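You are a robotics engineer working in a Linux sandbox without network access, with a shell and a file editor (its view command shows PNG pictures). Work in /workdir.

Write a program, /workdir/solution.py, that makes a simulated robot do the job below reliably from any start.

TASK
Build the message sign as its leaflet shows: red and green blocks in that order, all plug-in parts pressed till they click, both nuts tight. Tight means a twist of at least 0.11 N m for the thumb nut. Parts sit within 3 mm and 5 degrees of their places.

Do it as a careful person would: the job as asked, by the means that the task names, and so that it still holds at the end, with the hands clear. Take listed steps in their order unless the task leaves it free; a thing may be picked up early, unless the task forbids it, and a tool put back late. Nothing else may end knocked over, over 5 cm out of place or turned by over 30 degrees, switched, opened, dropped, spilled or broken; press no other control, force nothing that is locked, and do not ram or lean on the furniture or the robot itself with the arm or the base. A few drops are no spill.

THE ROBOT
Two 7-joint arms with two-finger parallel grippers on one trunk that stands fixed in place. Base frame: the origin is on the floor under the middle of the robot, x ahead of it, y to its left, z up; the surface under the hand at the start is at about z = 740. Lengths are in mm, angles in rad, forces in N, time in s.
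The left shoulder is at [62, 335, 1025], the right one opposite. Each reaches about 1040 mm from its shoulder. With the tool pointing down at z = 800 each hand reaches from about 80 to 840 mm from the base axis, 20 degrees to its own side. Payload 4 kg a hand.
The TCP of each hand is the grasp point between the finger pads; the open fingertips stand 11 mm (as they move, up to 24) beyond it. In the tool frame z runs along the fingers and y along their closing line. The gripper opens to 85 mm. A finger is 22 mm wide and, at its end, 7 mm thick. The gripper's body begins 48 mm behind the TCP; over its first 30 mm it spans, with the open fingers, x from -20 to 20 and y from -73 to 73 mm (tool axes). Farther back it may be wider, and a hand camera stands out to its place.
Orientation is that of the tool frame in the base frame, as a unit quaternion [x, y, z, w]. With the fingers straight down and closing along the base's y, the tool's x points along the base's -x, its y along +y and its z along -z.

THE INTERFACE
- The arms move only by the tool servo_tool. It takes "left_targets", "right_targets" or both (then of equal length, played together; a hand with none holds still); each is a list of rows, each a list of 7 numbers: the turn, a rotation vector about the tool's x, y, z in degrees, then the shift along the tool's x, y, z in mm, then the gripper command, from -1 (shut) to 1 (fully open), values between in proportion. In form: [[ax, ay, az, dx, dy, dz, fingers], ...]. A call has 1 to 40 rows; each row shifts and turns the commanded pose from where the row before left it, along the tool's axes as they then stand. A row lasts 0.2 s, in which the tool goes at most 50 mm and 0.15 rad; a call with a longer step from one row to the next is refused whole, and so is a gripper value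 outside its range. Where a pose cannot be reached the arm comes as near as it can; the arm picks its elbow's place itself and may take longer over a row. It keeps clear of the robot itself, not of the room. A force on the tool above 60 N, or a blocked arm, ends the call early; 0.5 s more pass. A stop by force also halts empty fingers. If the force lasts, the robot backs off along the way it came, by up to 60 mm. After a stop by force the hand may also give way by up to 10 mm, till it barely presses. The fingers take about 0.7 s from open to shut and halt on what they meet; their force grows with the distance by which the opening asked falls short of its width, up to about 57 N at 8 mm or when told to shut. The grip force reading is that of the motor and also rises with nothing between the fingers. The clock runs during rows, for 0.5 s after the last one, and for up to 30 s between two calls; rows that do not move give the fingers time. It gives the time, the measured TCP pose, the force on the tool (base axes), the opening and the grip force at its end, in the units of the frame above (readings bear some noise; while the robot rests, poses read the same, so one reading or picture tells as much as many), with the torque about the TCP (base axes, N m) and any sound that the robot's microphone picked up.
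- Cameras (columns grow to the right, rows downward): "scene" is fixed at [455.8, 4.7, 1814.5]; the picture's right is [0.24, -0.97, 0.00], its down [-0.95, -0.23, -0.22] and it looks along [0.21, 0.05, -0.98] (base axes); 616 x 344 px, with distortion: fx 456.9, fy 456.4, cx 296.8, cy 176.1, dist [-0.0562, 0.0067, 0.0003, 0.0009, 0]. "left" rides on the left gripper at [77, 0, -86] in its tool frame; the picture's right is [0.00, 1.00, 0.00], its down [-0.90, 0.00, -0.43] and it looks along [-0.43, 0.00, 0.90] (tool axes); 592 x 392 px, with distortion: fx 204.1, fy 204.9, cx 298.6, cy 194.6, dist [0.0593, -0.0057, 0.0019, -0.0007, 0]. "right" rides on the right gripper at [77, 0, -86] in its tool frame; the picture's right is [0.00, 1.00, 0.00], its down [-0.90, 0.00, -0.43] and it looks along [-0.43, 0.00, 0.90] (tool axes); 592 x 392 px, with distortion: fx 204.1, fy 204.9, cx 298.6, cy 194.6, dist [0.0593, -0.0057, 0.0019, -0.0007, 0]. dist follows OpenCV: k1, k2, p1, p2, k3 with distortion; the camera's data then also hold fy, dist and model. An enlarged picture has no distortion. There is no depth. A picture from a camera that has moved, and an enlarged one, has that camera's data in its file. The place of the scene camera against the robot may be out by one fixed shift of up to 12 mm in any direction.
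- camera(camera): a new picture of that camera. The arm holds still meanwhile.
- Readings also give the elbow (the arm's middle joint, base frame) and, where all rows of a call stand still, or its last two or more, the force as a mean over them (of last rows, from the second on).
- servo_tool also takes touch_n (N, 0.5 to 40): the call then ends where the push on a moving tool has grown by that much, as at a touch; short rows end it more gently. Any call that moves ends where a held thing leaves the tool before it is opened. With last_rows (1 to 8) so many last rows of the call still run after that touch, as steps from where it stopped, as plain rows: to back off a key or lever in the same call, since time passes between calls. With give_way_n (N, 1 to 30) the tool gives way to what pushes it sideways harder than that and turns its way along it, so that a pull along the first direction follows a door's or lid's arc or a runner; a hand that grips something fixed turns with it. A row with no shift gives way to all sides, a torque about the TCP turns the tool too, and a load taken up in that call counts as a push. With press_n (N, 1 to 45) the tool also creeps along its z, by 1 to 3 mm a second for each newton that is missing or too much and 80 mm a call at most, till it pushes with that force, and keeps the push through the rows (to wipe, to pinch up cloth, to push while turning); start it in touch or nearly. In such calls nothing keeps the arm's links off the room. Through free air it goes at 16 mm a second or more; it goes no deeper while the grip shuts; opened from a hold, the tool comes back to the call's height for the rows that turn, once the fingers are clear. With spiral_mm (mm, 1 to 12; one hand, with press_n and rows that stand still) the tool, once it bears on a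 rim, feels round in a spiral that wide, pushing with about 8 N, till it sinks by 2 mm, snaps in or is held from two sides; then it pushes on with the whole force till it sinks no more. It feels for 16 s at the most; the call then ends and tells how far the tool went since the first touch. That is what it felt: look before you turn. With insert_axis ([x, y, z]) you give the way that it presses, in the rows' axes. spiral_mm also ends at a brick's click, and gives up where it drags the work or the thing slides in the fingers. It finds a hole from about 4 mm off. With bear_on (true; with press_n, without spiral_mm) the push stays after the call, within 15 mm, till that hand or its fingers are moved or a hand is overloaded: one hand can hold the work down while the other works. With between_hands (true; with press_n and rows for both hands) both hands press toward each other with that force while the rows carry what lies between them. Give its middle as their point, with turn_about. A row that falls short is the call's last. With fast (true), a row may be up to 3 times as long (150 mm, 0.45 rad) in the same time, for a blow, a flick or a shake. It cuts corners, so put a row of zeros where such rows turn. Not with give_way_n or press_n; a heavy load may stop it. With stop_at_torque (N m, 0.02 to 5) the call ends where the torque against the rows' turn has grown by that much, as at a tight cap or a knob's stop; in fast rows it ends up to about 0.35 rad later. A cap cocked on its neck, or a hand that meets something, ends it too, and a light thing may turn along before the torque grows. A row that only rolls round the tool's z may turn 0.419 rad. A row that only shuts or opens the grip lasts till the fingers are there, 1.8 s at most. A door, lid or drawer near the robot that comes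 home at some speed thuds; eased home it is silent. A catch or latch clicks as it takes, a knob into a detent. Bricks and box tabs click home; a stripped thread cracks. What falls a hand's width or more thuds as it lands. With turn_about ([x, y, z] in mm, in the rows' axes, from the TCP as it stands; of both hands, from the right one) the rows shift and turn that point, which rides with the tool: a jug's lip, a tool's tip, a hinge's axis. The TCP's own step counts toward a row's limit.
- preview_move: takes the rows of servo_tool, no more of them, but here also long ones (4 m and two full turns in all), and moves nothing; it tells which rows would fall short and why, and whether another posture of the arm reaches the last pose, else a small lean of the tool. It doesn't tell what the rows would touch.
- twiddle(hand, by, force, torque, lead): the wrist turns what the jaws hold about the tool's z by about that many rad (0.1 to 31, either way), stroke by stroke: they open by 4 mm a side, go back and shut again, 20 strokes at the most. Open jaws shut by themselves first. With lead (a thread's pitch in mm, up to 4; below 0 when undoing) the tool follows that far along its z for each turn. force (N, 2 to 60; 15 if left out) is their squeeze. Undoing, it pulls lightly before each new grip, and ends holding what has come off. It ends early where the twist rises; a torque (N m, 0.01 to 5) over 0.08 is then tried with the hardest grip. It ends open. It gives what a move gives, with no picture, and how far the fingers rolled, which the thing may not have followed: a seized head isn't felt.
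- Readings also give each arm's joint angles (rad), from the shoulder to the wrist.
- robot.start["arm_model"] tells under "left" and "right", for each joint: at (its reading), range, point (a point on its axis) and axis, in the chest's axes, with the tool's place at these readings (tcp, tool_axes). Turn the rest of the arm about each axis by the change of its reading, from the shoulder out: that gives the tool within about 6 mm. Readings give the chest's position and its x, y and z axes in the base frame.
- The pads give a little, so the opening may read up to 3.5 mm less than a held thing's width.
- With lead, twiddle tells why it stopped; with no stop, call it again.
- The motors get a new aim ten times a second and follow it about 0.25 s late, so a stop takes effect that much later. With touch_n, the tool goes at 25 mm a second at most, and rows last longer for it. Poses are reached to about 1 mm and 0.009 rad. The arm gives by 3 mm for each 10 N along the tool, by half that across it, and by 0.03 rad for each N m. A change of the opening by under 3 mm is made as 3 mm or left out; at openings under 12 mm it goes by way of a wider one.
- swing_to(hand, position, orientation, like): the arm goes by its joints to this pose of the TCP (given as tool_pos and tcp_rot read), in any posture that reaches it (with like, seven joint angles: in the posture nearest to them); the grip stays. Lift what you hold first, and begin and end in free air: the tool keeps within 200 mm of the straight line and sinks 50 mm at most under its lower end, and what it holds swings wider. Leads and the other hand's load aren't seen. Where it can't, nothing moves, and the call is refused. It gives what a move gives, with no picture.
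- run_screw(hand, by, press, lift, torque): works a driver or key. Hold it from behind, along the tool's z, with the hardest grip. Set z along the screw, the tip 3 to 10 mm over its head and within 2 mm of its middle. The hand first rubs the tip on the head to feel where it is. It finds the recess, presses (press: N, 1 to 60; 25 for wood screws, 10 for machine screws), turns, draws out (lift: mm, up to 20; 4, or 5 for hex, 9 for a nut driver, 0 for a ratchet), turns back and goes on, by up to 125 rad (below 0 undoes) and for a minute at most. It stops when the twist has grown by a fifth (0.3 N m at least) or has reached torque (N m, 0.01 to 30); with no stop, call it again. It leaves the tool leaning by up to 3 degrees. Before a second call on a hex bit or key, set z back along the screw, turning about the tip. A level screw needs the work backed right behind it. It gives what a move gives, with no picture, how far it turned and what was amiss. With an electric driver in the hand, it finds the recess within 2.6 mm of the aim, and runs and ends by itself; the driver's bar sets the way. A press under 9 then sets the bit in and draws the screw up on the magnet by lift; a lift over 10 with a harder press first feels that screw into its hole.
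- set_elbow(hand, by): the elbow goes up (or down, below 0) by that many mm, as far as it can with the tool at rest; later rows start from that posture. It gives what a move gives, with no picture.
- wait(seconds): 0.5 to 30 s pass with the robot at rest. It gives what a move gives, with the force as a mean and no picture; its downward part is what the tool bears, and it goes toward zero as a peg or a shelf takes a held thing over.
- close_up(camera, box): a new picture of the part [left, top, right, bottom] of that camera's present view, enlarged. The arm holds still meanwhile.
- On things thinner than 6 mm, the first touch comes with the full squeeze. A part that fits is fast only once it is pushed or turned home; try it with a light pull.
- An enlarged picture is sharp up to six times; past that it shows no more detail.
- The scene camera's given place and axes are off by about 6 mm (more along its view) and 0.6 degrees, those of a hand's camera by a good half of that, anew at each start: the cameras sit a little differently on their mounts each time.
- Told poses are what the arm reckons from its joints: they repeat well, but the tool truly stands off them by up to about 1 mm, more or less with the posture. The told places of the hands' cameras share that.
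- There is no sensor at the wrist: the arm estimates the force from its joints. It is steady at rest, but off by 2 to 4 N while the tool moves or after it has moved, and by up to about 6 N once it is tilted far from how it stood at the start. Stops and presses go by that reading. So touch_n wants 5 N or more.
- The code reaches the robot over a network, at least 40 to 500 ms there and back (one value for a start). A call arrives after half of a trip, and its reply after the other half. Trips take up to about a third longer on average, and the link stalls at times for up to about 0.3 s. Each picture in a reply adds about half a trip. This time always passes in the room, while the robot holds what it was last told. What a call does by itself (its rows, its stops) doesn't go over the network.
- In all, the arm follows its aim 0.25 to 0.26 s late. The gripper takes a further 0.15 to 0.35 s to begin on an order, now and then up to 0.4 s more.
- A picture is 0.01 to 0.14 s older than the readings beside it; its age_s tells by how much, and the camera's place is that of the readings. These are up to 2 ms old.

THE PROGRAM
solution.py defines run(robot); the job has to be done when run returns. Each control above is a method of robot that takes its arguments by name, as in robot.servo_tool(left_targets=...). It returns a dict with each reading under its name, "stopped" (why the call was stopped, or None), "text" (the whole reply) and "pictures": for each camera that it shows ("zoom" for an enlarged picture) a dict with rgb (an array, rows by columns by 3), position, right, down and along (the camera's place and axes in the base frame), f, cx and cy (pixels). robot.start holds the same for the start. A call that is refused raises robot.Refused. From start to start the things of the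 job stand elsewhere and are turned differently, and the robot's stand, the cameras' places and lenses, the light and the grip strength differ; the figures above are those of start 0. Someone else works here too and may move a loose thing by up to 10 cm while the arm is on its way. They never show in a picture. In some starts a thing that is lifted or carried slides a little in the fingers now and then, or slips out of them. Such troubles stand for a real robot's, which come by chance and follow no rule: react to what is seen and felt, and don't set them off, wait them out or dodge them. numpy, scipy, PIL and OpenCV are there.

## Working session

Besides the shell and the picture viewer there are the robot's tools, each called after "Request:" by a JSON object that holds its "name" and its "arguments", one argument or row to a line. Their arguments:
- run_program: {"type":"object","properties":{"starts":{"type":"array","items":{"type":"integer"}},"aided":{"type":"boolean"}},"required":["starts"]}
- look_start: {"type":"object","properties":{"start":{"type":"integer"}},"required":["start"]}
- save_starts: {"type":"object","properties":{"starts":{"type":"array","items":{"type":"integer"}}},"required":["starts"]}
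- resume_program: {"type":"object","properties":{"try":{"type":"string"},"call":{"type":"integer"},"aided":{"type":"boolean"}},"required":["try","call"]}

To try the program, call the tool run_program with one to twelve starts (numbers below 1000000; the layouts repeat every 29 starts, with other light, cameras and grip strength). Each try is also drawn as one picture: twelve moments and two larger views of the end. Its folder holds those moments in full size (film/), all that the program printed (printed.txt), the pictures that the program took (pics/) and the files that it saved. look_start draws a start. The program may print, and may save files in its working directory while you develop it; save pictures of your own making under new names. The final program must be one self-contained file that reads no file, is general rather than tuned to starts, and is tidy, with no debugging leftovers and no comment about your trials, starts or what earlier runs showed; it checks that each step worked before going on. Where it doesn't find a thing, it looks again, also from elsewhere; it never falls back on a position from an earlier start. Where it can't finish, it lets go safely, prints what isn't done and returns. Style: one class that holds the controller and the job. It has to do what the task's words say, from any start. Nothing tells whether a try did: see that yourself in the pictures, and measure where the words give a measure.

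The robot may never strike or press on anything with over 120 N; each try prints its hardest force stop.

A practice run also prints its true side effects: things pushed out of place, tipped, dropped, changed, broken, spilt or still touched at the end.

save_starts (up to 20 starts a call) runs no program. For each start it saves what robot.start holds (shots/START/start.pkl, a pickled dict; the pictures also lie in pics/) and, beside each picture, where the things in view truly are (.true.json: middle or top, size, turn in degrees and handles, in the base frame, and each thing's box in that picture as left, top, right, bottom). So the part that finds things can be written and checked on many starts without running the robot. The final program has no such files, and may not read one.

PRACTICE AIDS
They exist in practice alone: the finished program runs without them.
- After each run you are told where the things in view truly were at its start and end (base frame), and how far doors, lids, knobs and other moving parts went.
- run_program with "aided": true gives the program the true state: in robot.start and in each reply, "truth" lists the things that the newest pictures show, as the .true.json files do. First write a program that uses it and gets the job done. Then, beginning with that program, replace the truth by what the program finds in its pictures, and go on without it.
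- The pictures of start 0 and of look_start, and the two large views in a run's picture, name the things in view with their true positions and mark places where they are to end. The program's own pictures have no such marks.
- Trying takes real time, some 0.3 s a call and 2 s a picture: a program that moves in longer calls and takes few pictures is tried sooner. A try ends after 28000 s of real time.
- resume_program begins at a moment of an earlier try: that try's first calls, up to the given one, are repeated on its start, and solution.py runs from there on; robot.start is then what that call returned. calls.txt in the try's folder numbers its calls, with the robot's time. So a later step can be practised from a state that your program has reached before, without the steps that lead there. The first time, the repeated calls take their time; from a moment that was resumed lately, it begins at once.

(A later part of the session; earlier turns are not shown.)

View /workdir/tmp/m.png

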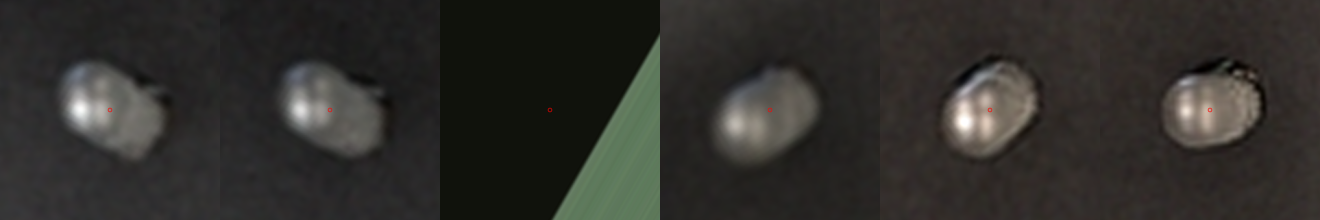

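```bash
cd /workdir && wc -l p*.py && cat build.sh && cat p1_geom.py p2_vision.py
```

```text
  117 p1_geom.py
  258 p2_vision.py
  164 p2b_survey.py
  192 p3_arm.py
  117 p4_plan.py
  231 p5_see.py
  309 p6_job.py
   10 pic.py
 1398 total
#!/bin/bash
# build.sh [state.pkl]
cat p1_geom.py p2_vision.py p2b_survey.py p3_arm.py p4_plan.py p5_see.py p6_job.py > solution.py
if [ -n "$1" ]; then echo "RESUME='$(base64 -w0 $1)' #DBG" >> solution.py; fi
python3 -m py_compile solution.py
from collections import namedtuple
from itertools import product

import cv2
import numpy as np
from scipy.ndimage import gaussian_filter1d
from scipy.optimize import least_squares
from scipy.spatial import cKDTree
from scipy.spatial.transform import Rotation

HANDS = ("left", "right")
DOWN = np.diag([-1.0, 1.0, -1.0])
UP = np.array([0.0, 0.0, 1.0])
TABLE = 740.0
CRUISE = 840.0
CALIBRATION = ((-90, 180, 15, 0), (-90, 300, 25, 0), (0, 300, 5, 0), (0, 180, 32, 0), (0, 200, 20, 22),
               (90, 200, 20, 22), (90, 180, 15, 0), (90, 300, 25, 0))


def turn(vector):
    return Rotation.from_rotvec(np.radians(np.asarray(vector, float))).as_matrix()


def turn_of(matrix):
    return np.degrees(Rotation.from_matrix(matrix).as_rotvec())


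def frame(position, axes=np.eye(3)):
    pose = np.eye(4)
    pose[:3, :3], pose[:3, 3] = axes, position
    return pose


def level(x, y, z, yaw=0.0):
    return frame((x, y, z), turn((0, 0, yaw)))


def spin(yaw):
    return level(0, 0, 0, yaw)


def apply(pose, points):
    return np.asarray(points, float) @ pose[:3, :3].T + pose[:3, 3]


def shifted(pose, by):
    return frame(pose[:3, 3] + by, pose[:3, :3])


def distance(first, second):
    return float(np.linalg.norm(first[:3, 3] - second[:3, 3]))


def angle(first, second):
    return float(np.linalg.norm(turn_of(first[:3, :3].T @ second[:3, :3])))


def leaning(heading, by):
    """The lean that makes the fingers point toward a heading, by so many degrees."""
    return by * np.array([np.sin(np.radians(heading)), -np.cos(np.radians(heading))])


def yaw_of(pose):
    return float(np.degrees(np.arctan2(pose[1, 0], pose[0, 0])))


def wrap(angle, period=360.0):
    return (angle + period / 2) % period - period / 2


def tool_pose(position, yaw, lean=(0.0, 0.0)):
    return frame(position, turn((lean[0], lean[1], 0)) @ turn((0, 0, yaw)) @ DOWN)


def yaw_and_lean(pose):
    back = -pose[:3, 2]
    axis = np.cross(UP, back)
    lean = axis * np.degrees(np.arctan2(np.linalg.norm(axis), back[2])) / max(np.linalg.norm(axis), 1e-12)
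    return yaw_of(turn(-lean) @ pose[:3, :3] @ DOWN), lean[:2]


def lean_of(pose):
    return float(np.linalg.norm(yaw_and_lean(pose)[1]))


def tip_depth(opening):
    return -32.85 + np.sqrt(57.15 ** 2 - (opening / 2 - 6.5) ** 2)


def project(view, points):
    seen = (np.asarray(points, float) - view["pose"][:3, 3]) @ view["pose"][:3, :3]
    depth = np.maximum(seen[..., 2], 1e-3)
    x, y = seen[..., 0] / depth, seen[..., 1] / depth
    if view.get("dist") is not None:
        k1, k2, p1, p2, k3 = view["dist"]
        r2 = np.minimum(x * x + y * y, 6.0)
        gain = 1 + r2 * (k1 + r2 * (k2 + r2 * k3))
        x, y = (x * gain + 2 * p1 * x * y + p2 * (r2 + 2 * x * x),
                y * gain + p1 * (r2 + 2 * y * y) + 2 * p2 * x * y)
    return np.stack([view["cx"] + view["f"] * x, view["cy"] + view.get("fy", view["f"]) * y], -1)


def told_pose(picture):
    u, _, v = np.linalg.svd(np.stack([picture["right"], picture["down"], picture["along"]], 1))
    return frame(picture["position"], u @ v)


def hand_boxes(opening):
    """Boxes that cover the gripper in its tool frame, each as a middle and half sizes; the camera's is last."""
    tip = tip_depth(opening)
    fingers = [box for side in (-1, 1) for box in (((0, side * (opening / 2 + 4), tip - 19), (11, 4, 19)),
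                                                   ((0, side * (opening / 2 + 15), tip - 48), (14, 16, 18)))]
    return fingers + [((0, 0, -63), (20, 73, 15)), ((0, 0, -190), (45, 45, 112)), ((75, 0, -105), (25, 40, 22))]


def notes(text): return [l[:150] for l in text.split('\n') if not l.startswith(('left','right','chest','clock'))] #DBG

def level_grid(low, high, z, cell):
    x, y = np.meshgrid(np.arange(low[0], high[0], cell), np.arange(low[1], high[1], cell), indexing="ij")
    return np.dstack([x, y, np.full_like(x, z)])


def around(point, half):
    return np.asarray(point, float) + [[half * i, half * j, 0] for i in (-1, 1) for j in (-1, 1)]


def outline(x, y, z, length, width, wall=0.0, hollow=False, steps=(1.0, 3.0)):
    """Edge samples of a rectangle: point, normal away from the material, height of the wall below."""
    rows = []
    for axis, (across, along) in enumerate(((length, width), (width, length))):
        spread = np.linspace(-along / 2 + 0.8, along / 2 - 0.8, int(along / steps[axis]))
        for side in (-1, 1):
            edge = np.zeros((len(spread), 6))
            edge[:, axis], edge[:, 1 - axis] = side * across / 2, spread
            edge[:, 3 + axis] = -side if hollow else side
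            rows.append(edge + (x, y, z, 0, 0, wall))
    return np.vstack(rows)


def circle(x, y, z, radius, wall=0.0, hollow=False, count=24):
    bearing = (np.arange(count) + 0.5) * 2 * np.pi / count
    spokes = np.stack([np.cos(bearing), np.sin(bearing)], 1)
    return np.column_stack([spokes * radius + (x, y), np.full(count, z), -spokes if hollow else spokes,
                            np.full(count, wall)])


def edges_in(mix, *groups):
    """Edge samples together with the mix of red, green and blue in which their material is the brighter side."""
    rows = np.vstack(groups)
    return np.column_stack([rows, np.tile(mix, (len(rows), 1))])


def stud_holes(z):
    return [circle(x, 0, z, 2.95, hollow=True, count=32) for x in (-STUD, STUD)]


STUD, STUD_TOP = 158.0, 48.0
SLOTS = 38.6 * (2.5 - np.arange(6))
END_SLOT = 131.8
RAIL = 105.0
DOTS = [circle(4.673 * (i - 3.5), 4.673 * (j - 3.5), 14, 1.93, count=8) for i in range(8) for j in range(8)]

# A part's frame has its origin in the middle of its underside, and the jaws close along its y.
# width: between the jaws; tips: height of the fingertips on it; lies, seat: height of its underside on the table and
# in the sign; period: the turn after which it looks the same from above (0: any); rim: how high above its seat it
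# stops if it misses its opening; entered: the heights between which it stops if it does not.
BLOCK = dict(size=(38, 38, 14), width=38, tips=3.5, lies=0, seat=15, period=90, rim=5, entered=(-2, 3.9))
PARTS = {
    "plate": dict(size=(344, 58, 8), width=58, tips=2, lies=0, seat=0, period=180,
                  edges=edges_in((0, -0.55, 1), outline(0, 0, 8, 344, 58))),
    "board": dict(size=(332, 44, 8), width=44, tips=-2.5, lies=14, seat=12, period=360, rim=36, entered=(0, 3.5),
                  edges=edges_in((1, 0, 0), outline(0, 0, 8, 286, 36), circle(END_SLOT, 0, 6.9, 3.2, hollow=True),
                                 *[outline(x, y, 6.9, 12.4 if x == -END_SLOT else 20.4, 2.9, hollow=True)
                                   for x in (*SLOTS, -END_SLOT) for y in (-12.9, 12.9)])),
    "surround": dict(size=(344, 58, 24), width=58, tips=6, lies=0, seat=8, period=180, rim=26, entered=(0, 3.5),
                     edges=edges_in((1, 0, -1), outline(0, 0, 24, 344, 58, 24), *stud_holes(24),
                                    outline(0, 0, 24, 292, 50, 24, True, (99, 3)))),
    "window": dict(size=(344, 58, 3), width=58, tips=-3, lies=14, seat=32, period=180, rim=16, entered=(3, 6.5),
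                   edges=edges_in((0, -1, 0), outline(0, 0, 3, 344, 58), *stud_holes(3))),
    "bezel": dict(size=(344, 58, 5), width=58, tips=-2, lies=14, seat=35, period=180, rim=13, entered=(2, 5.5),
                  edges=edges_in((0.25, -1, 0.25), outline(0, 0, 5, 344, 58, 5),
                                 outline(0, 0, 5, 220, 39.2, 5, True, (99, 3)))),
    "rest": dict(size=(220, 72, 14), lies=0, period=180,
                 edges=edges_in((1, 0, 0), outline(0, 0, 3, 200, 72, steps=(99, 3)),
                                *[outline(x, 0, 14, 10, 72, 11, steps=(1, 1)) for x in (-RAIL, RAIL)])),
    "red": dict(BLOCK, edges=edges_in((1, -1, 0), *DOTS)),
    "green": dict(BLOCK, edges=edges_in((-1, 1, 0), *DOTS)),
    "card": dict(size=(20, 38, 14), width=21.6, tips=7.7, lies=0, seat=15, period=180, rim=5.1, entered=(4.2, 6),
                 edges=np.vstack([edges_in((-0.5, -0.5, 1), outline(0, 0, 6.6, 20, 38, 1.6, steps=(1, 1))),
                                  edges_in((1, 0, 0), outline(0, 0, 14, 15.4, 21.6, steps=(1, 1)))])),
    "buzzer": dict(size=(18, 18, 15), width=18, tips=6.5, lies=0, seat=15, period=0, rim=5, entered=(-2, 3.6),
                   edges=edges_in((0, -1, 0), circle(0, 0, 14.5, 8.95, 9.5, count=48),
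                                  circle(0, 0, 15, 1.5, hollow=True, count=32))),
    "nut": dict(size=(22, 22, 15), width=21.5, tips=4, lies=0, seat=40, period=0, rim=8, entered=(2, 5.4),
                edges=edges_in((1, 0, -1), circle(0, 0, 14.3, 10.6, 14, count=64))),
}

CELL = 2.0
GRID = level_grid((300, -720), (1060, 620), TABLE + 12, CELL)
MAT = np.float32([105, 145, 108])
SMALL = {"red": (19, 29), "green": (19, 29), "card": (19, 24), "buzzer": (9, 14), "nut": (11, 16)}


def sample(view, image, points):
    """Values of an image of this view at points in the room, and whether they are in the picture."""
    pixels = project(view, points).astype(np.float32)
    inside = np.all((pixels > 1.5) & (pixels < np.array(image.shape[1::-1]) - 2.5), -1)
    values = cv2.remap(image, pixels[..., 0], pixels[..., 1], cv2.INTER_CUBIC, borderMode=cv2.BORDER_REPLICATE)
    return values, inside


def hidden(view, points):
    """Which points lie behind one of the boxes that stand in this view."""
    covered = np.zeros(np.shape(points)[:-1], bool)
    for pose, half in view.get("boxes", ()):
        back = np.linalg.inv(pose)
        eye = apply(back, view["pose"][:3, 3])
        ray = apply(back, points) - eye + 1e-9
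        first, second = (-np.asarray(half) - eye) / ray, (np.asarray(half) - eye) / ray
        enter, leave = np.minimum(first, second).max(-1), np.maximum(first, second).min(-1)
        covered |= (enter < np.minimum(leave, 1)) & (leave > 0)
    return covered


def silhouette(view, edges, pose):
    """The part's edge samples as this view sees them: a wall that faces the camera ends at its foot."""
    normals = edges[:, 3:5] @ pose[:3, :2].T
    facing = np.sum(normals * (view["pose"][:3, 3] - apply(pose, edges[:, :3])), 1) > 0
    return edges[:, :3] - np.outer(facing * edges[:, 5], UP), normals


def slopes(view, mix, grid, blur):
    """Directions of the steps in a mix of colours on a level grid of points, each of about unit length."""
    values, inside = sample(view, np.float32(view["rgb"] @ mix), grid)
    values = cv2.GaussianBlur(values, (0, 0), blur)
    slope = np.dstack(np.gradient(values)) * blur * 2.5
    seen = cv2.erode((inside & ~hidden(view, grid)).astype(np.uint8), np.ones((5, 5), np.uint8))
    return slope / (np.linalg.norm(slope, axis=2, keepdims=True) + 8) * seen[..., None], seen


def search(part, views, guess, reach, yaws, cell, allowed=None):
    """The level pose near a guess at which the part's edges best match the views, and how well (up to 1)."""
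    top = guess[2, 3] + part["size"][2]
    radius = int(np.hypot(*part["size"][:2]) / 2 / cell * 1.15 + 12 / cell)
    margin = np.asarray(reach) + radius * cell
    grid = level_grid(guess[:2, 3] - margin, guess[:2, 3] + margin, top, cell)
    mix = part["edges"][0, 6:]
    edges = part["edges"][np.all(part["edges"][:, 6:] == mix, 1)]
    fields = [slopes(view, mix, grid, 1.3) for view in views]
    count = sum(seen for _, seen in fields).astype(np.float32)
    field = (sum(slope for slope, _ in fields) / np.maximum(count, 1)[..., None]).astype(np.float32)
    field = np.dstack([field, np.minimum(count, 1)])
    places = grid[radius:-radius, radius:-radius]
    best = (-1.0, guess)
    for yaw in yaws:
        pose = level(*guess[:3, 3], yaw)
        local, normals = silhouette(views[0], edges, pose)
        points = apply(pose, local if len(views) == 1 else edges[:, :3])
        if len(views) == 1:
            eye = views[0]["pose"][:3, 3]
            points = eye + (points - eye) * ((top - eye[2]) / (points[:, 2:] - eye[2]))
        cells = np.clip(np.round((points[:, :2] - guess[:2, 3]) / cell).astype(int) + radius, 0, 2 * radius)
        kernel = np.zeros((2 * radius + 1, 2 * radius + 1, 3), np.float32)
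        np.add.at(kernel, tuple(cells.T), np.column_stack([-normals[:, :2], np.ones(len(cells))]) / len(cells))
        along, across, seen = (cv2.matchTemplate(field[..., k], kernel[..., k], cv2.TM_CCORR) for k in range(3))
        score = (along + across) / np.maximum(seen, 0.8 * seen.max() + 1e-6)
        if allowed is not None:
            score = np.where(allowed(places), score, -1)
        peak = np.unravel_index(np.argmax(score), score.shape)
        if score[peak] > best[0]:
            best = (float(score[peak]), level(*places[peak][:2], guess[2, 3], yaw))
    return best[1], best[0]


def edge_hits(view, part, pose, span):
    """Looks across each visible edge sample for the step of colour nearest to it."""
    local, normals = silhouette(view, part["edges"], pose)
    points = apply(pose, local)
    pixel = np.linalg.norm(points - view["pose"][:3, 3], axis=1).mean() / view["f"]
    pace = pixel / 3
    offsets = np.arange(-int((span + 3 * pixel) / pace), int((span + 3 * pixel) / pace) + 1) * pace
    colours, inside = sample(view, np.float32(view["rgb"]), points[:, None] + offsets[:, None] * normals[:, None])
    values = np.einsum("ijk,ik->ij", colours, part["edges"][:, 6:])
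    visible = inside[:, np.abs(offsets) <= span].all(1) & ~hidden(view, points)
    drop = -gaussian_filter1d(values, 2.5, axis=1, order=1) * 8
    crest = (drop >= np.roll(drop, 1, 1)) & (drop > np.roll(drop, -1, 1)) & (np.abs(offsets) <= span + pixel / 2)
    merit = np.where(crest, drop, 0) * np.exp(-0.5 * (offsets / (span + pixel)) ** 2)
    peak = np.clip(np.argmax(merit, 1), 1, len(offsets) - 2)
    before, at, after = (drop[np.arange(len(peak)), peak + k] for k in (-1, 0, 1))
    found = visible & (merit.max(1) > 4)
    offset = offsets[peak] + pace * np.clip((before - after) / np.minimum(2 * (before - 2 * at + after), -1e-6), -1, 1)
    hits = points + offset[:, None] * normals
    planes = np.cross(hits - view["pose"][:3, 3], np.cross(pose[:3, 2], normals))
    planes /= np.linalg.norm(planes, axis=1, keepdims=True)
    rows = np.column_stack([local, hits, planes, np.sum(planes * normals, 1), at / (at + 15), np.full(len(at), pixel)])
    return rows[found], int(visible.sum())


def fit(part, views, guess, doubt, spans=(2.0, 1.0, 0.5)):
    """Fits the part's pose to the edges in the views. Doubt is that of the guess, in the part's axes (mm,
    degrees). Returns the pose, the share of visible edges that agree, and the doubt that is left."""
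    pose, spread, agree = guess, 0.0, 0.0
    prior = np.diag(1 / np.r_[doubt, 0.1] ** 2)
    normal = prior
    for span in spans:
        found = [edge_hits(view, part, pose, span) for view in views]
        rows, visible = np.vstack([rows for rows, _ in found]), sum(count for _, count in found)
        if len(rows) < 12:
            return guess, 0.0, np.asarray(doubt, float)
        local, hits, planes, (lean, strength, pixel) = rows[:, :3], rows[:, 3:6], rows[:, 6:9], rows[:, 9:].T
        for scale in np.geomspace(span, max(span / 4, 0.12), 6):
            miss = np.sum(planes * (apply(pose, local) - hits), 1) + spread * lean
            own = planes @ pose[:3, :3]
            slope = np.column_stack([own, np.radians(np.cross(local, own)), lean])
            weight = strength / (1 + (miss / scale) ** 2) ** 2 / pixel ** 2
            change = np.linalg.inv(guess) @ pose
            normal = slope.T @ (weight[:, None] * slope) + prior
            step = -np.linalg.solve(normal, slope.T @ (weight * miss)
                                    + prior @ np.r_[change[:3, 3], turn_of(change[:3, :3]), spread])
            pose, spread = pose @ frame(step[:3], turn(step[3:6])), spread + step[6]
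        agree = np.sum(np.abs(miss) < 0.15 + 0.6 * pixel) / visible
    return pose, float(agree), np.sqrt(np.diag(np.linalg.inv(normal)))[:6]


def is_long(kind):
    return PARTS[kind]["size"][0] > 100


def corners(kind, margin=0.0):
    length, width, height = PARTS[kind]["size"]
    return np.array([(i * (length / 2 + margin), j * (width / 2 + margin), z)
                     for i in (-1, 1) for j in (-1, 1) for z in (0, height)])


def body(kind, pose):
    """The box that a part fills."""
    half = np.array(PARTS[kind]["size"]) / 2
    return pose @ frame((0, 0, half[2])), half


def grasp_at(x, z, width, lean):
    """The tool with its fingertips at a place and its camera on the +x side, toward which the fingers lean."""
    axes = turn((0, -lean, 0)) @ turn((0, 0, 180)) @ DOWN
    return frame(np.array([x, 0, z]) - axes[:, 2] * tip_depth(width), axes)


def grasp_of(kind):
    """The tool in a part's frame. A long part is held near enough to one end for the camera to see it."""
    return grasp_at(70.0 * is_long(kind), PARTS[kind]["tips"], PARTS[kind]["width"], 0)


def locate(kind, view, guess, reach, swing, part=None):
    """A part that lies level within reach (mm) and swing (degrees) of a guess: its pose and how well it shows."""
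    part = part or PARTS[kind]
    cell, pace = (1.0, 0.5) if is_long(kind) else (0.5, 3.0)
    yaws = yaw_of(guess) + pace * np.arange(-(swing // pace), swing // pace + 1) if part["period"] else [yaw_of(guess)]
    rough, score = search(part, [view], guess, (reach, reach), yaws, cell)
    pose, agree, _ = fit(part, [view], rough, (2, 2, 0.4, 0.1, 0.1, 2 if part["period"] else 0.01),
                         spans=(2 * cell, cell * 1.2, 0.5))
    print('  locate',kind,round(score,2),round(agree,2),pose[:3,3].round(1),round(yaw_of(pose),2)) #DBG
    return level(*pose[:2, 3], guess[2, 3], yaw_of(pose)), min(score, agree)




def stud_offset(view, foot):
    """How far a stud, bright against the bezel, stands from the place expected for its foot; zero if unclear."""
    middle = foot + 3.2 * UP
    grid = level_grid(middle[:2] - 8, middle[:2] + 8.1, middle[2], 0.2)
    light = sample(view, np.float32(view["rgb"].mean(2)), grid)[0]
    blob = morph(morph(light > 1.25 * np.median(light) + 4, cv2.MORPH_OPEN, 3), cv2.MORPH_CLOSE, 7)
    print('  stud',blob.sum()*.04,(grid[blob].mean(0) - middle).round(2) if blob.any() else None) #DBG
    if not 22 < blob.sum() * 0.2 ** 2 < 48:
        return np.zeros(3)
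    return grid[blob].mean(0) - middle
```

```bash
cd /workdir && cat p2b_survey.py p3_arm.py
```

```text
def from_above(view, grid):
    """The view's colours on a level grid, balanced so that the mat looks as usual, and which cells it sees."""
    colours, inside = sample(view, np.float32(view["rgb"]), grid)
    colours, seen = np.maximum(colours, 0), inside & ~hidden(view, grid)
    green = seen & (colours[..., 1] > 1.12 * colours[..., ::2].max(-1))
    return colours * (MAT / np.median(colours[green], 0) if green.sum() > 200 else 1), seen


def ramp(value, low, high):
    return np.clip((value - low) / (high - low), 0, 1)


def morph(mask, operation, size):
    return cv2.morphologyEx(np.uint8(mask), operation, np.ones((int(size),) * 2, np.uint8)) > 0


def shades(colours):
    """How much each cell looks like the mat, like paper and like each kind of small part, from 0 to 1."""
    fine = np.log(colours[..., 1] + 20)
    grain = cv2.medianBlur(np.float32(np.abs(fine - cv2.medianBlur(np.float32(fine), 3))), 5)
    red, green, blue = np.moveaxis(np.log(cv2.GaussianBlur(colours, (0, 0), 0.6) + 8), -1, 0)
    grey = ramp(abs(green - red), 0.24, 0.14) * ramp(abs(green - blue), 0.3, 0.15)
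    return {
        "mat": ramp(abs(green - red - 0.31), 0.2, 0.12) * ramp(abs(green - blue - 0.27), 0.2, 0.12)
        * ramp(grain, 0.035, 0.015),
        "paper": ramp(green, 4.8, 5.0) * grey,
        "red": ramp(red - green, 0.0, 0.3) * ramp(green - blue, 0.6, 0.35),
        "green": ramp(grain, 0.015, 0.04) * ramp(green - np.maximum(red, blue), 0.02, 0.12),
        "card": 3.5 * ramp(blue - green, -0.02, 0.12) * ramp(blue - red, 0.2, 0.35),
        "buzzer": ramp(green, 4.85, 4.5) * grey,
        "nut": ramp(green - blue, 0.35, 0.6) * ramp(red - green, -0.25, -0.05) * ramp(red - green, 0.7, 0.5),
    }


def ring_mean(values, inner, outer):
    reach = int(outer / CELL)
    radius = CELL * np.hypot(*np.mgrid[-reach:reach + 1, -reach:reach + 1])
    kernel = np.float32((radius >= inner) & (radius <= outer))
    return cv2.filter2D(np.float32(values), -1, kernel / kernel.sum(), borderType=cv2.BORDER_CONSTANT)


def footprint(kind, pose, margin=0.0):
    """The cells of the table's grid that a part covers."""
    local = apply(np.linalg.inv(pose), GRID)
    return np.all(np.abs(local[..., :2]) < np.array(PARTS[kind]["size"][:2]) / 2 + margin, -1)


def at_cells(values, points):
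    cells = np.clip((points[..., :2] - GRID[0, 0, :2]) / CELL + 0.5, 0, np.array(values.shape) - 1).astype(int)
    return values[cells[..., 0], cells[..., 1]]


def table_maps(views):
    """For each place of the table, how much it looks like the mat, like paper and like each kind of small part."""
    sights = [from_above(view, GRID) for view in views]
    aside = np.array([np.where(seen, np.linalg.norm(GRID[..., :2] - view["pose"][:2, 3], axis=2), np.inf)
                      for view, (_, seen) in zip(views, sights)])
    maps = dict.fromkeys(("mat", "paper", *SMALL), 0)
    for number, (colours, seen) in enumerate(sights):
        shade = shades(colours)
        for kind in ("mat", "paper"):
            maps[kind] = maps[kind] + shade[kind] * seen * (aside.argmin(0) == number)
        for kind, (filled, clear) in SMALL.items():
            like = np.minimum(ring_mean(shade[kind] * seen, 0, filled), 1) - ring_mean(shade[kind], clear, clear + 6)
            like *= ramp(ring_mean(shade["mat"] * seen, clear + 2, clear + 12), 0.1, 0.75)
            maps[kind] = np.maximum(maps[kind], like * seen * (aside[number] < aside.min(0) + 130))
    return maps


def peaks(likeness):
    """The places of the table's grid that stand out, best first."""
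    likeness = likeness.copy()
    while likeness.max() > 0.25:
        place = GRID[np.unravel_index(np.argmax(likeness), likeness.shape)]
        yield place[:2]
        likeness[np.linalg.norm(GRID - place, axis=2) < 30] = 0


def find_long(kind, views, taken):
    """The pose of a long part in the survey, outside the cells that are taken, or None."""
    part = PARTS[kind]
    middle = level(*GRID.mean((0, 1))[:2], TABLE + part["lies"])
    for yaws in (np.arange(66, 114, 1.5), np.arange(0, 180, 1.5)):
        pose, score = search(part, views, middle, (300, 520), yaws, 2.5, lambda places: ~at_cells(taken, places))
        if score > 0.3:
            return pose
    return None


def read_strip(view, scale):
    """The colours of the blocks in the leaflet's picture of the finished sign, from left to right, or None.
    The scale is in pixels to a millimetre."""
    colours = cv2.GaussianBlur(np.float32(view["rgb"]), (0, 0), 0.9 * scale)
    bright = colours.min(2) > np.percentile(colours.min(2), 70)
    red, green, blue = np.moveaxis(np.log(colours / np.median(colours[bright], 0) + 0.03), -1, 0)
    is_red = (red - green > 0.25) & (green - blue < 0.25)
    is_green = (green - red > 0.25) & (green - blue > 0.1)
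    lit = morph(morph(is_red | is_green, cv2.MORPH_CLOSE, 4 * scale), cv2.MORPH_OPEN, 6 * scale)
    count, labels = cv2.connectedComponents(np.uint8(lit))
    best = (0.55, None)
    for label in range(1, count):
        bar = labels == label
        places = np.argwhere(bar)[:, ::-1]
        _, sides, axes = np.linalg.svd(places - places.mean(0), full_matrices=False)
        along = places @ axes[0] * np.sign(axes[0, 0])
        rim = morph(bar, cv2.MORPH_DILATE, 6 * scale) & ~bar
        if not (70 < np.ptp(along) / scale < 200 and 4.5 < sides[0] / sides[1] < 9.5) or np.median(green[rim]) > -0.7:
            continue
        bins = np.digitize(along, np.linspace(along.min(), along.max(), len(SLOTS) + 1)[1:-1])
        shares = np.bincount(bins, is_red[bar] * 1.0 - is_green[bar]) / np.maximum(np.bincount(bins), 1)
        if np.abs(shares).min() > best[0]:
            best = (np.abs(shares).min(), ["red" if share > 0 else "green" for share in shares])
    return best[1]


def by_label(view, pose):
    """A block's pose with its y toward a labelled side, where the pins are, or None if the view leaves doubt."""
    eye = apply(np.linalg.inv(pose), view["pose"][:3, 3])
    side = 90 * np.floor(np.degrees(np.arctan2(eye[1], eye[0])) / 90)
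    spots = [[(19, y, z) for y in row for z in (8, 9, 10)] for row in ((-6, -2, 2, 6), (-16, -14, 14, 16))]
    shade = []
    for yaw in (side, side + 90):
        middle, ends = sample(view, np.float32(view["rgb"].mean(2)), apply(pose @ spin(yaw), spots))[0].mean(1)
        shade.append(middle / ends)
    print('  label',np.round(shade,2)) #DBG
    if min(shade) > 0.8 or np.ptp(shade) < 0.15:
        return None
    return pose @ spin(side + 90 * np.argmin(shade) - 90)


def unknown_things(maps, known):
    """Points on whatever is neither mat nor a known part. With no mat in front of it, it is beyond the table's
    edge; with none behind it, it stands at the back, as the leaflet does, and is taken to rise steeply."""
    mat = morph(maps["mat"] > 0.5, cv2.MORPH_OPEN, 3)
    other = morph(~mat & ~known, cv2.MORPH_OPEN, 3)
    beyond, behind = np.cumsum(mat, 0) == 0, np.cumsum(mat[::-1], 0)[::-1] == 0
    height = np.where(beyond, -5, np.maximum(1.7 * CELL * np.cumsum(behind & other, 0), 10))
    return np.dstack([GRID[..., :2], TABLE + height])[::3, ::3][other[::3, ::3]]


def tops(kind):
    """Points on the upper faces of a part."""
    length, width, height = PARTS[kind]["size"]
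    faces = [(0, length, width, height)]
    if kind == "plate":
        faces += [(x, 5, 5, z) for x in (-STUD, STUD) for z in (STUD_TOP / 2, STUD_TOP)]
    if kind == "rest":
        faces = [(0, length, width, 3)] + [(x, 10, width, height) for x in (-RAIL, RAIL)]
    return np.array([(at + x, y, z) for at, length, width, z in faces
                     for x in np.linspace(-length / 2, length / 2, int(length / 5) + 2)
                     for y in np.linspace(-width / 2, width / 2, int(width / 5) + 2)])


def clearance(points, pose, boxes):
    """The least distance from the points to boxes that are given in the frame of a pose, up to 30 mm."""
    local = apply(np.linalg.inv(pose), points[np.abs(points[:, :2] - pose[:2, 3]).max(1) < 230])
    least = 30.0
    for middle, half in boxes:
        beyond = np.abs(local - middle) - half
        gaps = np.linalg.norm(np.maximum(beyond, 0), axis=1) + np.minimum(beyond.max(1), 0)
        least = gaps.min(initial=least)
    return least

TOPS = {kind: tops(kind) for kind in PARTS}
SWEEP = {"plate": [((0, 0, 20), (172, 29, 20))], "rest": [((0, 0, 10), (110, 36, 10)), ((0, 0, 17), (172, 29, 3))]}
OUTLINES = {"card": PARTS["card"], **{kind: dict(PARTS[kind], edges=edges_in(mix, outline(0, 0, 14, 37, 37, steps=(1, 1))))
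                                      for kind, mix in (("red", (1, -1, 0)), ("green", (-1, 1, -1)))}}
NAMES = {"plate": "back plate", "board": "driver board", "red": "red block", "green": "green block", "buzzer": "buzzer",
         "card": "controller card", "surround": "surround", "window": "window", "bezel": "bezel", "nut": "thumb nut"}
SHOWS = 0.45
PITCH, TWIST = 0.8, 0.18
Grasp = namedtuple("Grasp", "merit hand yaw tool width opening")


class Trouble(Exception):
    """A step did not work."""


class Thing:
    def __init__(self, kind, pose):
        self.kind, self.pose = kind, pose


class Job:
    def __init__(self, robot):
        self.robot = robot
        self.now = robot.start
        self.aim = {hand: self.measured(hand) for hand in HANDS}
        self.fingers = {hand: 1.0 for hand in HANDS}
        self.heard, self.touched = "", set()
        self.things, self.built, self.held, self.hold = [], [], {}, {}
        self.plate = self.sign = self.unknown = self.taken = None
        self.doubtful, self.pulled, self.surveys, self.gap = [], {}, 0, 0.0
        self.lens, self.mount, self.fix, self.shoulder, self.roll_sign = {}, {}, {}, {}, {}
        for hand in HANDS:
            picture = robot.start["pictures"][hand]
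            self.lens[hand] = {key: picture.get(key) for key in ("f", "fy", "cx", "cy", "dist")}
            self.lens[hand]["size"] = picture["rgb"].shape[1::-1]
            self.mount[hand] = np.linalg.inv(self.aim[hand]) @ told_pose(picture)
            self.fix[hand] = np.eye(4)
            arm = robot.start["arm_model"][hand]
            shoulder, elbow, wrist = np.array(arm["point"])[[1, 3, 5]]
            self.shoulder[hand] = shoulder + robot.start["chest position"]
            self.roll_sign[hand] = np.sign(np.dot(arm["axis"][6], arm["tcp"] - wrist))
            self.arm_length = np.linalg.norm(elbow - shoulder) + np.linalg.norm(wrist - elbow)
            self.hand_length = np.linalg.norm(arm["tcp"] - wrist)

    def measured(self, hand):
        return frame(self.now[hand + "_tool_pos"], Rotation.from_quat(self.now[hand + "_tcp_rot"]).as_matrix())

    def to_wrist(self, hand, pose):
        return pose[:3, 3] - self.hand_length * pose[:3, 2] - self.shoulder[hand]

    def bearing(self, hand, pose):
        x, y, _ = self.to_wrist(hand, pose)
        return np.degrees(np.arctan2(y, x))

    def winding(self, hand, pose):
        return wrap(180 + self.bearing(hand, pose) - yaw_and_lean(pose)[0])

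    def slack(self, hand, pose):
        return self.arm_length - np.linalg.norm(self.to_wrist(hand, pose))

    def reaches(self, hand, pose, margin=12.0):
        return self.slack(hand, pose) >= margin and abs(self.winding(hand, pose)) <= 155

    def rows_to(self, hand, start, goal, step, roll=None):
        (yaw0, lean0), (yaw1, lean1) = yaw_and_lean(start), yaw_and_lean(goal)
        swing = wrap(yaw1 - yaw0)
        if roll is not None:
            swing += 360 * np.round((roll - swing) / 360)
        shift = goal[:3, 3] - start[:3, 3]
        count = int(max(np.linalg.norm(shift) / step, (abs(swing) + np.linalg.norm(lean1 - lean0)) / 8.0)) + 1
        rows, last = [], start
        for share in np.arange(1, count + 1) / count:
            pose = tool_pose(start[:3, 3] + share * shift, yaw0 + share * swing, lean0 + share * (lean1 - lean0))
            change = np.linalg.inv(last) @ pose
            spin, slide = np.round(turn_of(change[:3, :3]), 1), np.round(change[:3, 3], 1)
            rows.append([*spin.tolist(), *slide.tolist(), self.fingers[hand]])
            last = last @ frame(slide, turn(spin))
        return rows, last

    def move(self, hand, *goals, step=45.0, rest=0, **options):
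        """Takes the tool through the goals, with the wrist rolling the way that it has room for."""
        rows, last, still = [], self.aim[hand], [[0, 0, 0, 0, 0, 0, self.fingers[hand]]]
        wound = np.degrees(self.now[hand + "_joint angles"][6]) * self.roll_sign[hand]
        for goal in goals:
            roll = None
            if abs(wrap(yaw_and_lean(goal)[0] - yaw_and_lean(last)[0])) > 12 or distance(goal, last) > 150:
                roll = wound - self.winding(hand, goal) + self.bearing(hand, goal) - self.bearing(hand, last)
                wound = self.winding(hand, goal)
            more, last = self.rows_to(hand, last, goal, step, roll)
            rows += (still if rows else []) + more
        rows += still * rest
        start, self.heard = self.aim[hand], ""
        for first in range(0, len(rows), 40):
            self.now = self.robot.servo_tool(**{hand + "_targets": rows[first:first + 40]}, **options)
            self.heard += self.now["text"]
            if self.now["stopped"]:
                break
        actual, stopped = self.measured(hand), self.now["stopped"] or ""
        if stopped or "press_n" in options:
            self.touched.update(HANDS)
        arrived = not stopped and distance(last, actual) < 4 and angle(last, actual) < 1.5
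        if not arrived and not options: print('SHORT', hand, stopped, (actual-last)[:3,3], angle(last, actual), self.slack(hand,last), notes(self.heard)) #DBG
        if "row's line" in stopped or "press_n" in options and "now the measured one" not in self.heard:
            way = last[:3, 3] - start[:3, 3] if stopped else last[:3, 2]
            self.aim[hand] = shifted(last, way * (way @ (actual - last)[:3, 3]) / (way @ way))
        else:
            self.aim[hand] = last if arrived else actual
        return arrived

    def raised(self, hand, pose, height):
        """The pose lifted to a height and, where the arm is too short for that, drawn in toward the shoulder."""
        pose = shifted(pose, UP * max(0.0, height - pose[2, 3]))
        x, y, z = self.to_wrist(hand, pose)
        room = np.sqrt((self.arm_length - 6) ** 2 - z ** 2)
        return shifted(pose, np.array([x, y, 0]) * min(0.0, room / np.hypot(x, y) - 1))

    def swing(self, hand, goal, like):
        """Goes to a pose by the joints. That also renews the arm's own aim, which creeps after every touch."""
        try:
            self.now = self.robot.swing_to(hand=hand, position=goal[:3, 3].tolist(), like=list(like),
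                                           orientation=Rotation.from_matrix(goal[:3, :3]).as_quat().tolist())
        except self.robot.Refused as why:
            print('refused',why) #DBG
            return
        self.aim[hand] = self.measured(hand) if self.now["stopped"] else goal

    def travel(self, hand, goal, opening=None):
        """Goes to a pose over the top of everything on the table, once the other hand is out of the way."""
        self.park(HANDS[hand == "left"])
        self.rise(hand, CRUISE)
        if opening:
            self.fingers[hand] = opening / 42.5 - 1
        above = self.raised(hand, goal, CRUISE)
        self.move(hand, above)
        if hand in self.touched:
            self.swing(hand, above, self.now[hand + "_joint angles"])
            self.touched.remove(hand)
        if distance(self.aim[hand], goal) > 1:
            self.move(hand, goal)

    def rise(self, hand, height):
        if self.aim[hand][2, 3] < height - 5:
            self.move(hand, self.raised(hand, self.aim[hand], height))

    def park(self, hand):
        side = 1 if hand == "left" else -1
        spot = tool_pose((430, side * 520, 1000), -side * 90)
        if distance(self.aim[hand], spot) > 10:
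            self.rise(hand, CRUISE + 40)
            self.move(hand, spot)
            self.swing(hand, spot, (-0.45, 0.3, 0, 1.6, 0, 1.2, -1.1))

    def settle(self, hand, goal, shift=0.6, tilt=0.35):
        """Moves exactly to a pose. The joints stick on very short ways, so a miss is mended by a new approach."""
        self.move(hand, goal, step=20)
        for side in (1, -1, 1):
            actual = self.measured(hand)
            if np.linalg.norm(actual[:2, 3] - goal[:2, 3]) < shift and angle(actual, goal) < tilt:
                break
            print('   settle',(actual[:3,3]-goal[:3,3]).round(2),turn_of(actual[:3,:3]@goal[:3,:3].T).round(2)) #DBG
            self.move(hand, shifted(goal @ frame((0, 0, 0), turn((side, side, 2 * side))), (-6, 6 * side, 14)))
            self.move(hand, goal, step=20)

    def grip(self, hand, opening):
        self.fingers[hand] = float(np.clip(opening / 42.5 - 1, -1, 1))
        self.now = self.robot.servo_tool(**{hand + "_targets": [[0, 0, 0, 0, 0, 0, self.fingers[hand]]]})
        return self.now[hand + "_finger_gap"]

    def shoot(self, hand, points=None, box=None):
        """A picture from a hand's camera, enlarged to these points, with its true place and the hand's outline."""
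        size = np.array([0, 0, *self.lens[hand]["size"]])
        box = size if box is None else np.tile(size[2:], 2) * box
        if points is not None:
            eye = self.measured(hand) @ self.mount[hand] @ self.fix[hand]
            pixels = project(dict(self.lens[hand], pose=eye), points)
            box = np.clip([*pixels.min(0), *pixels.max(0)], [0, 0, 40, 40], [*(size[2:] - 40), *size[2:]])
        picture = self.robot.close_up(camera=hand, box=[int(round(side)) for side in box])["pictures"]["zoom"]
        told = told_pose(picture)
        tool = told @ np.linalg.inv(self.mount[hand])
        boxes = [(tool @ frame(middle), np.add(half, 1.0))
                 for middle, half in hand_boxes(np.clip(self.now[hand + "_finger_gap"], 0, 85))[:-1]]
        return dict(picture, told=told, pose=told @ self.fix[hand], tool=tool, boxes=boxes)

    def viewpoint(self, hand, point, span, yaw, tilt, lean=(0, 0)):
        """The tool's pose that has a point this far from the camera and this far off the tool's axis."""
        pose = tool_pose((0, 0, 0), yaw, lean)
        sight = pose[:3, :3] @ turn((0, -tilt, 0)) @ UP
        return shifted(pose, np.asarray(point, float) - span * sight - (pose @ self.mount[hand])[:3, 3])

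    def outward(self, hand, point):
        x, y = np.asarray(point)[:2] - self.shoulder[hand][:2]
        return np.degrees(np.arctan2(y, x))
```

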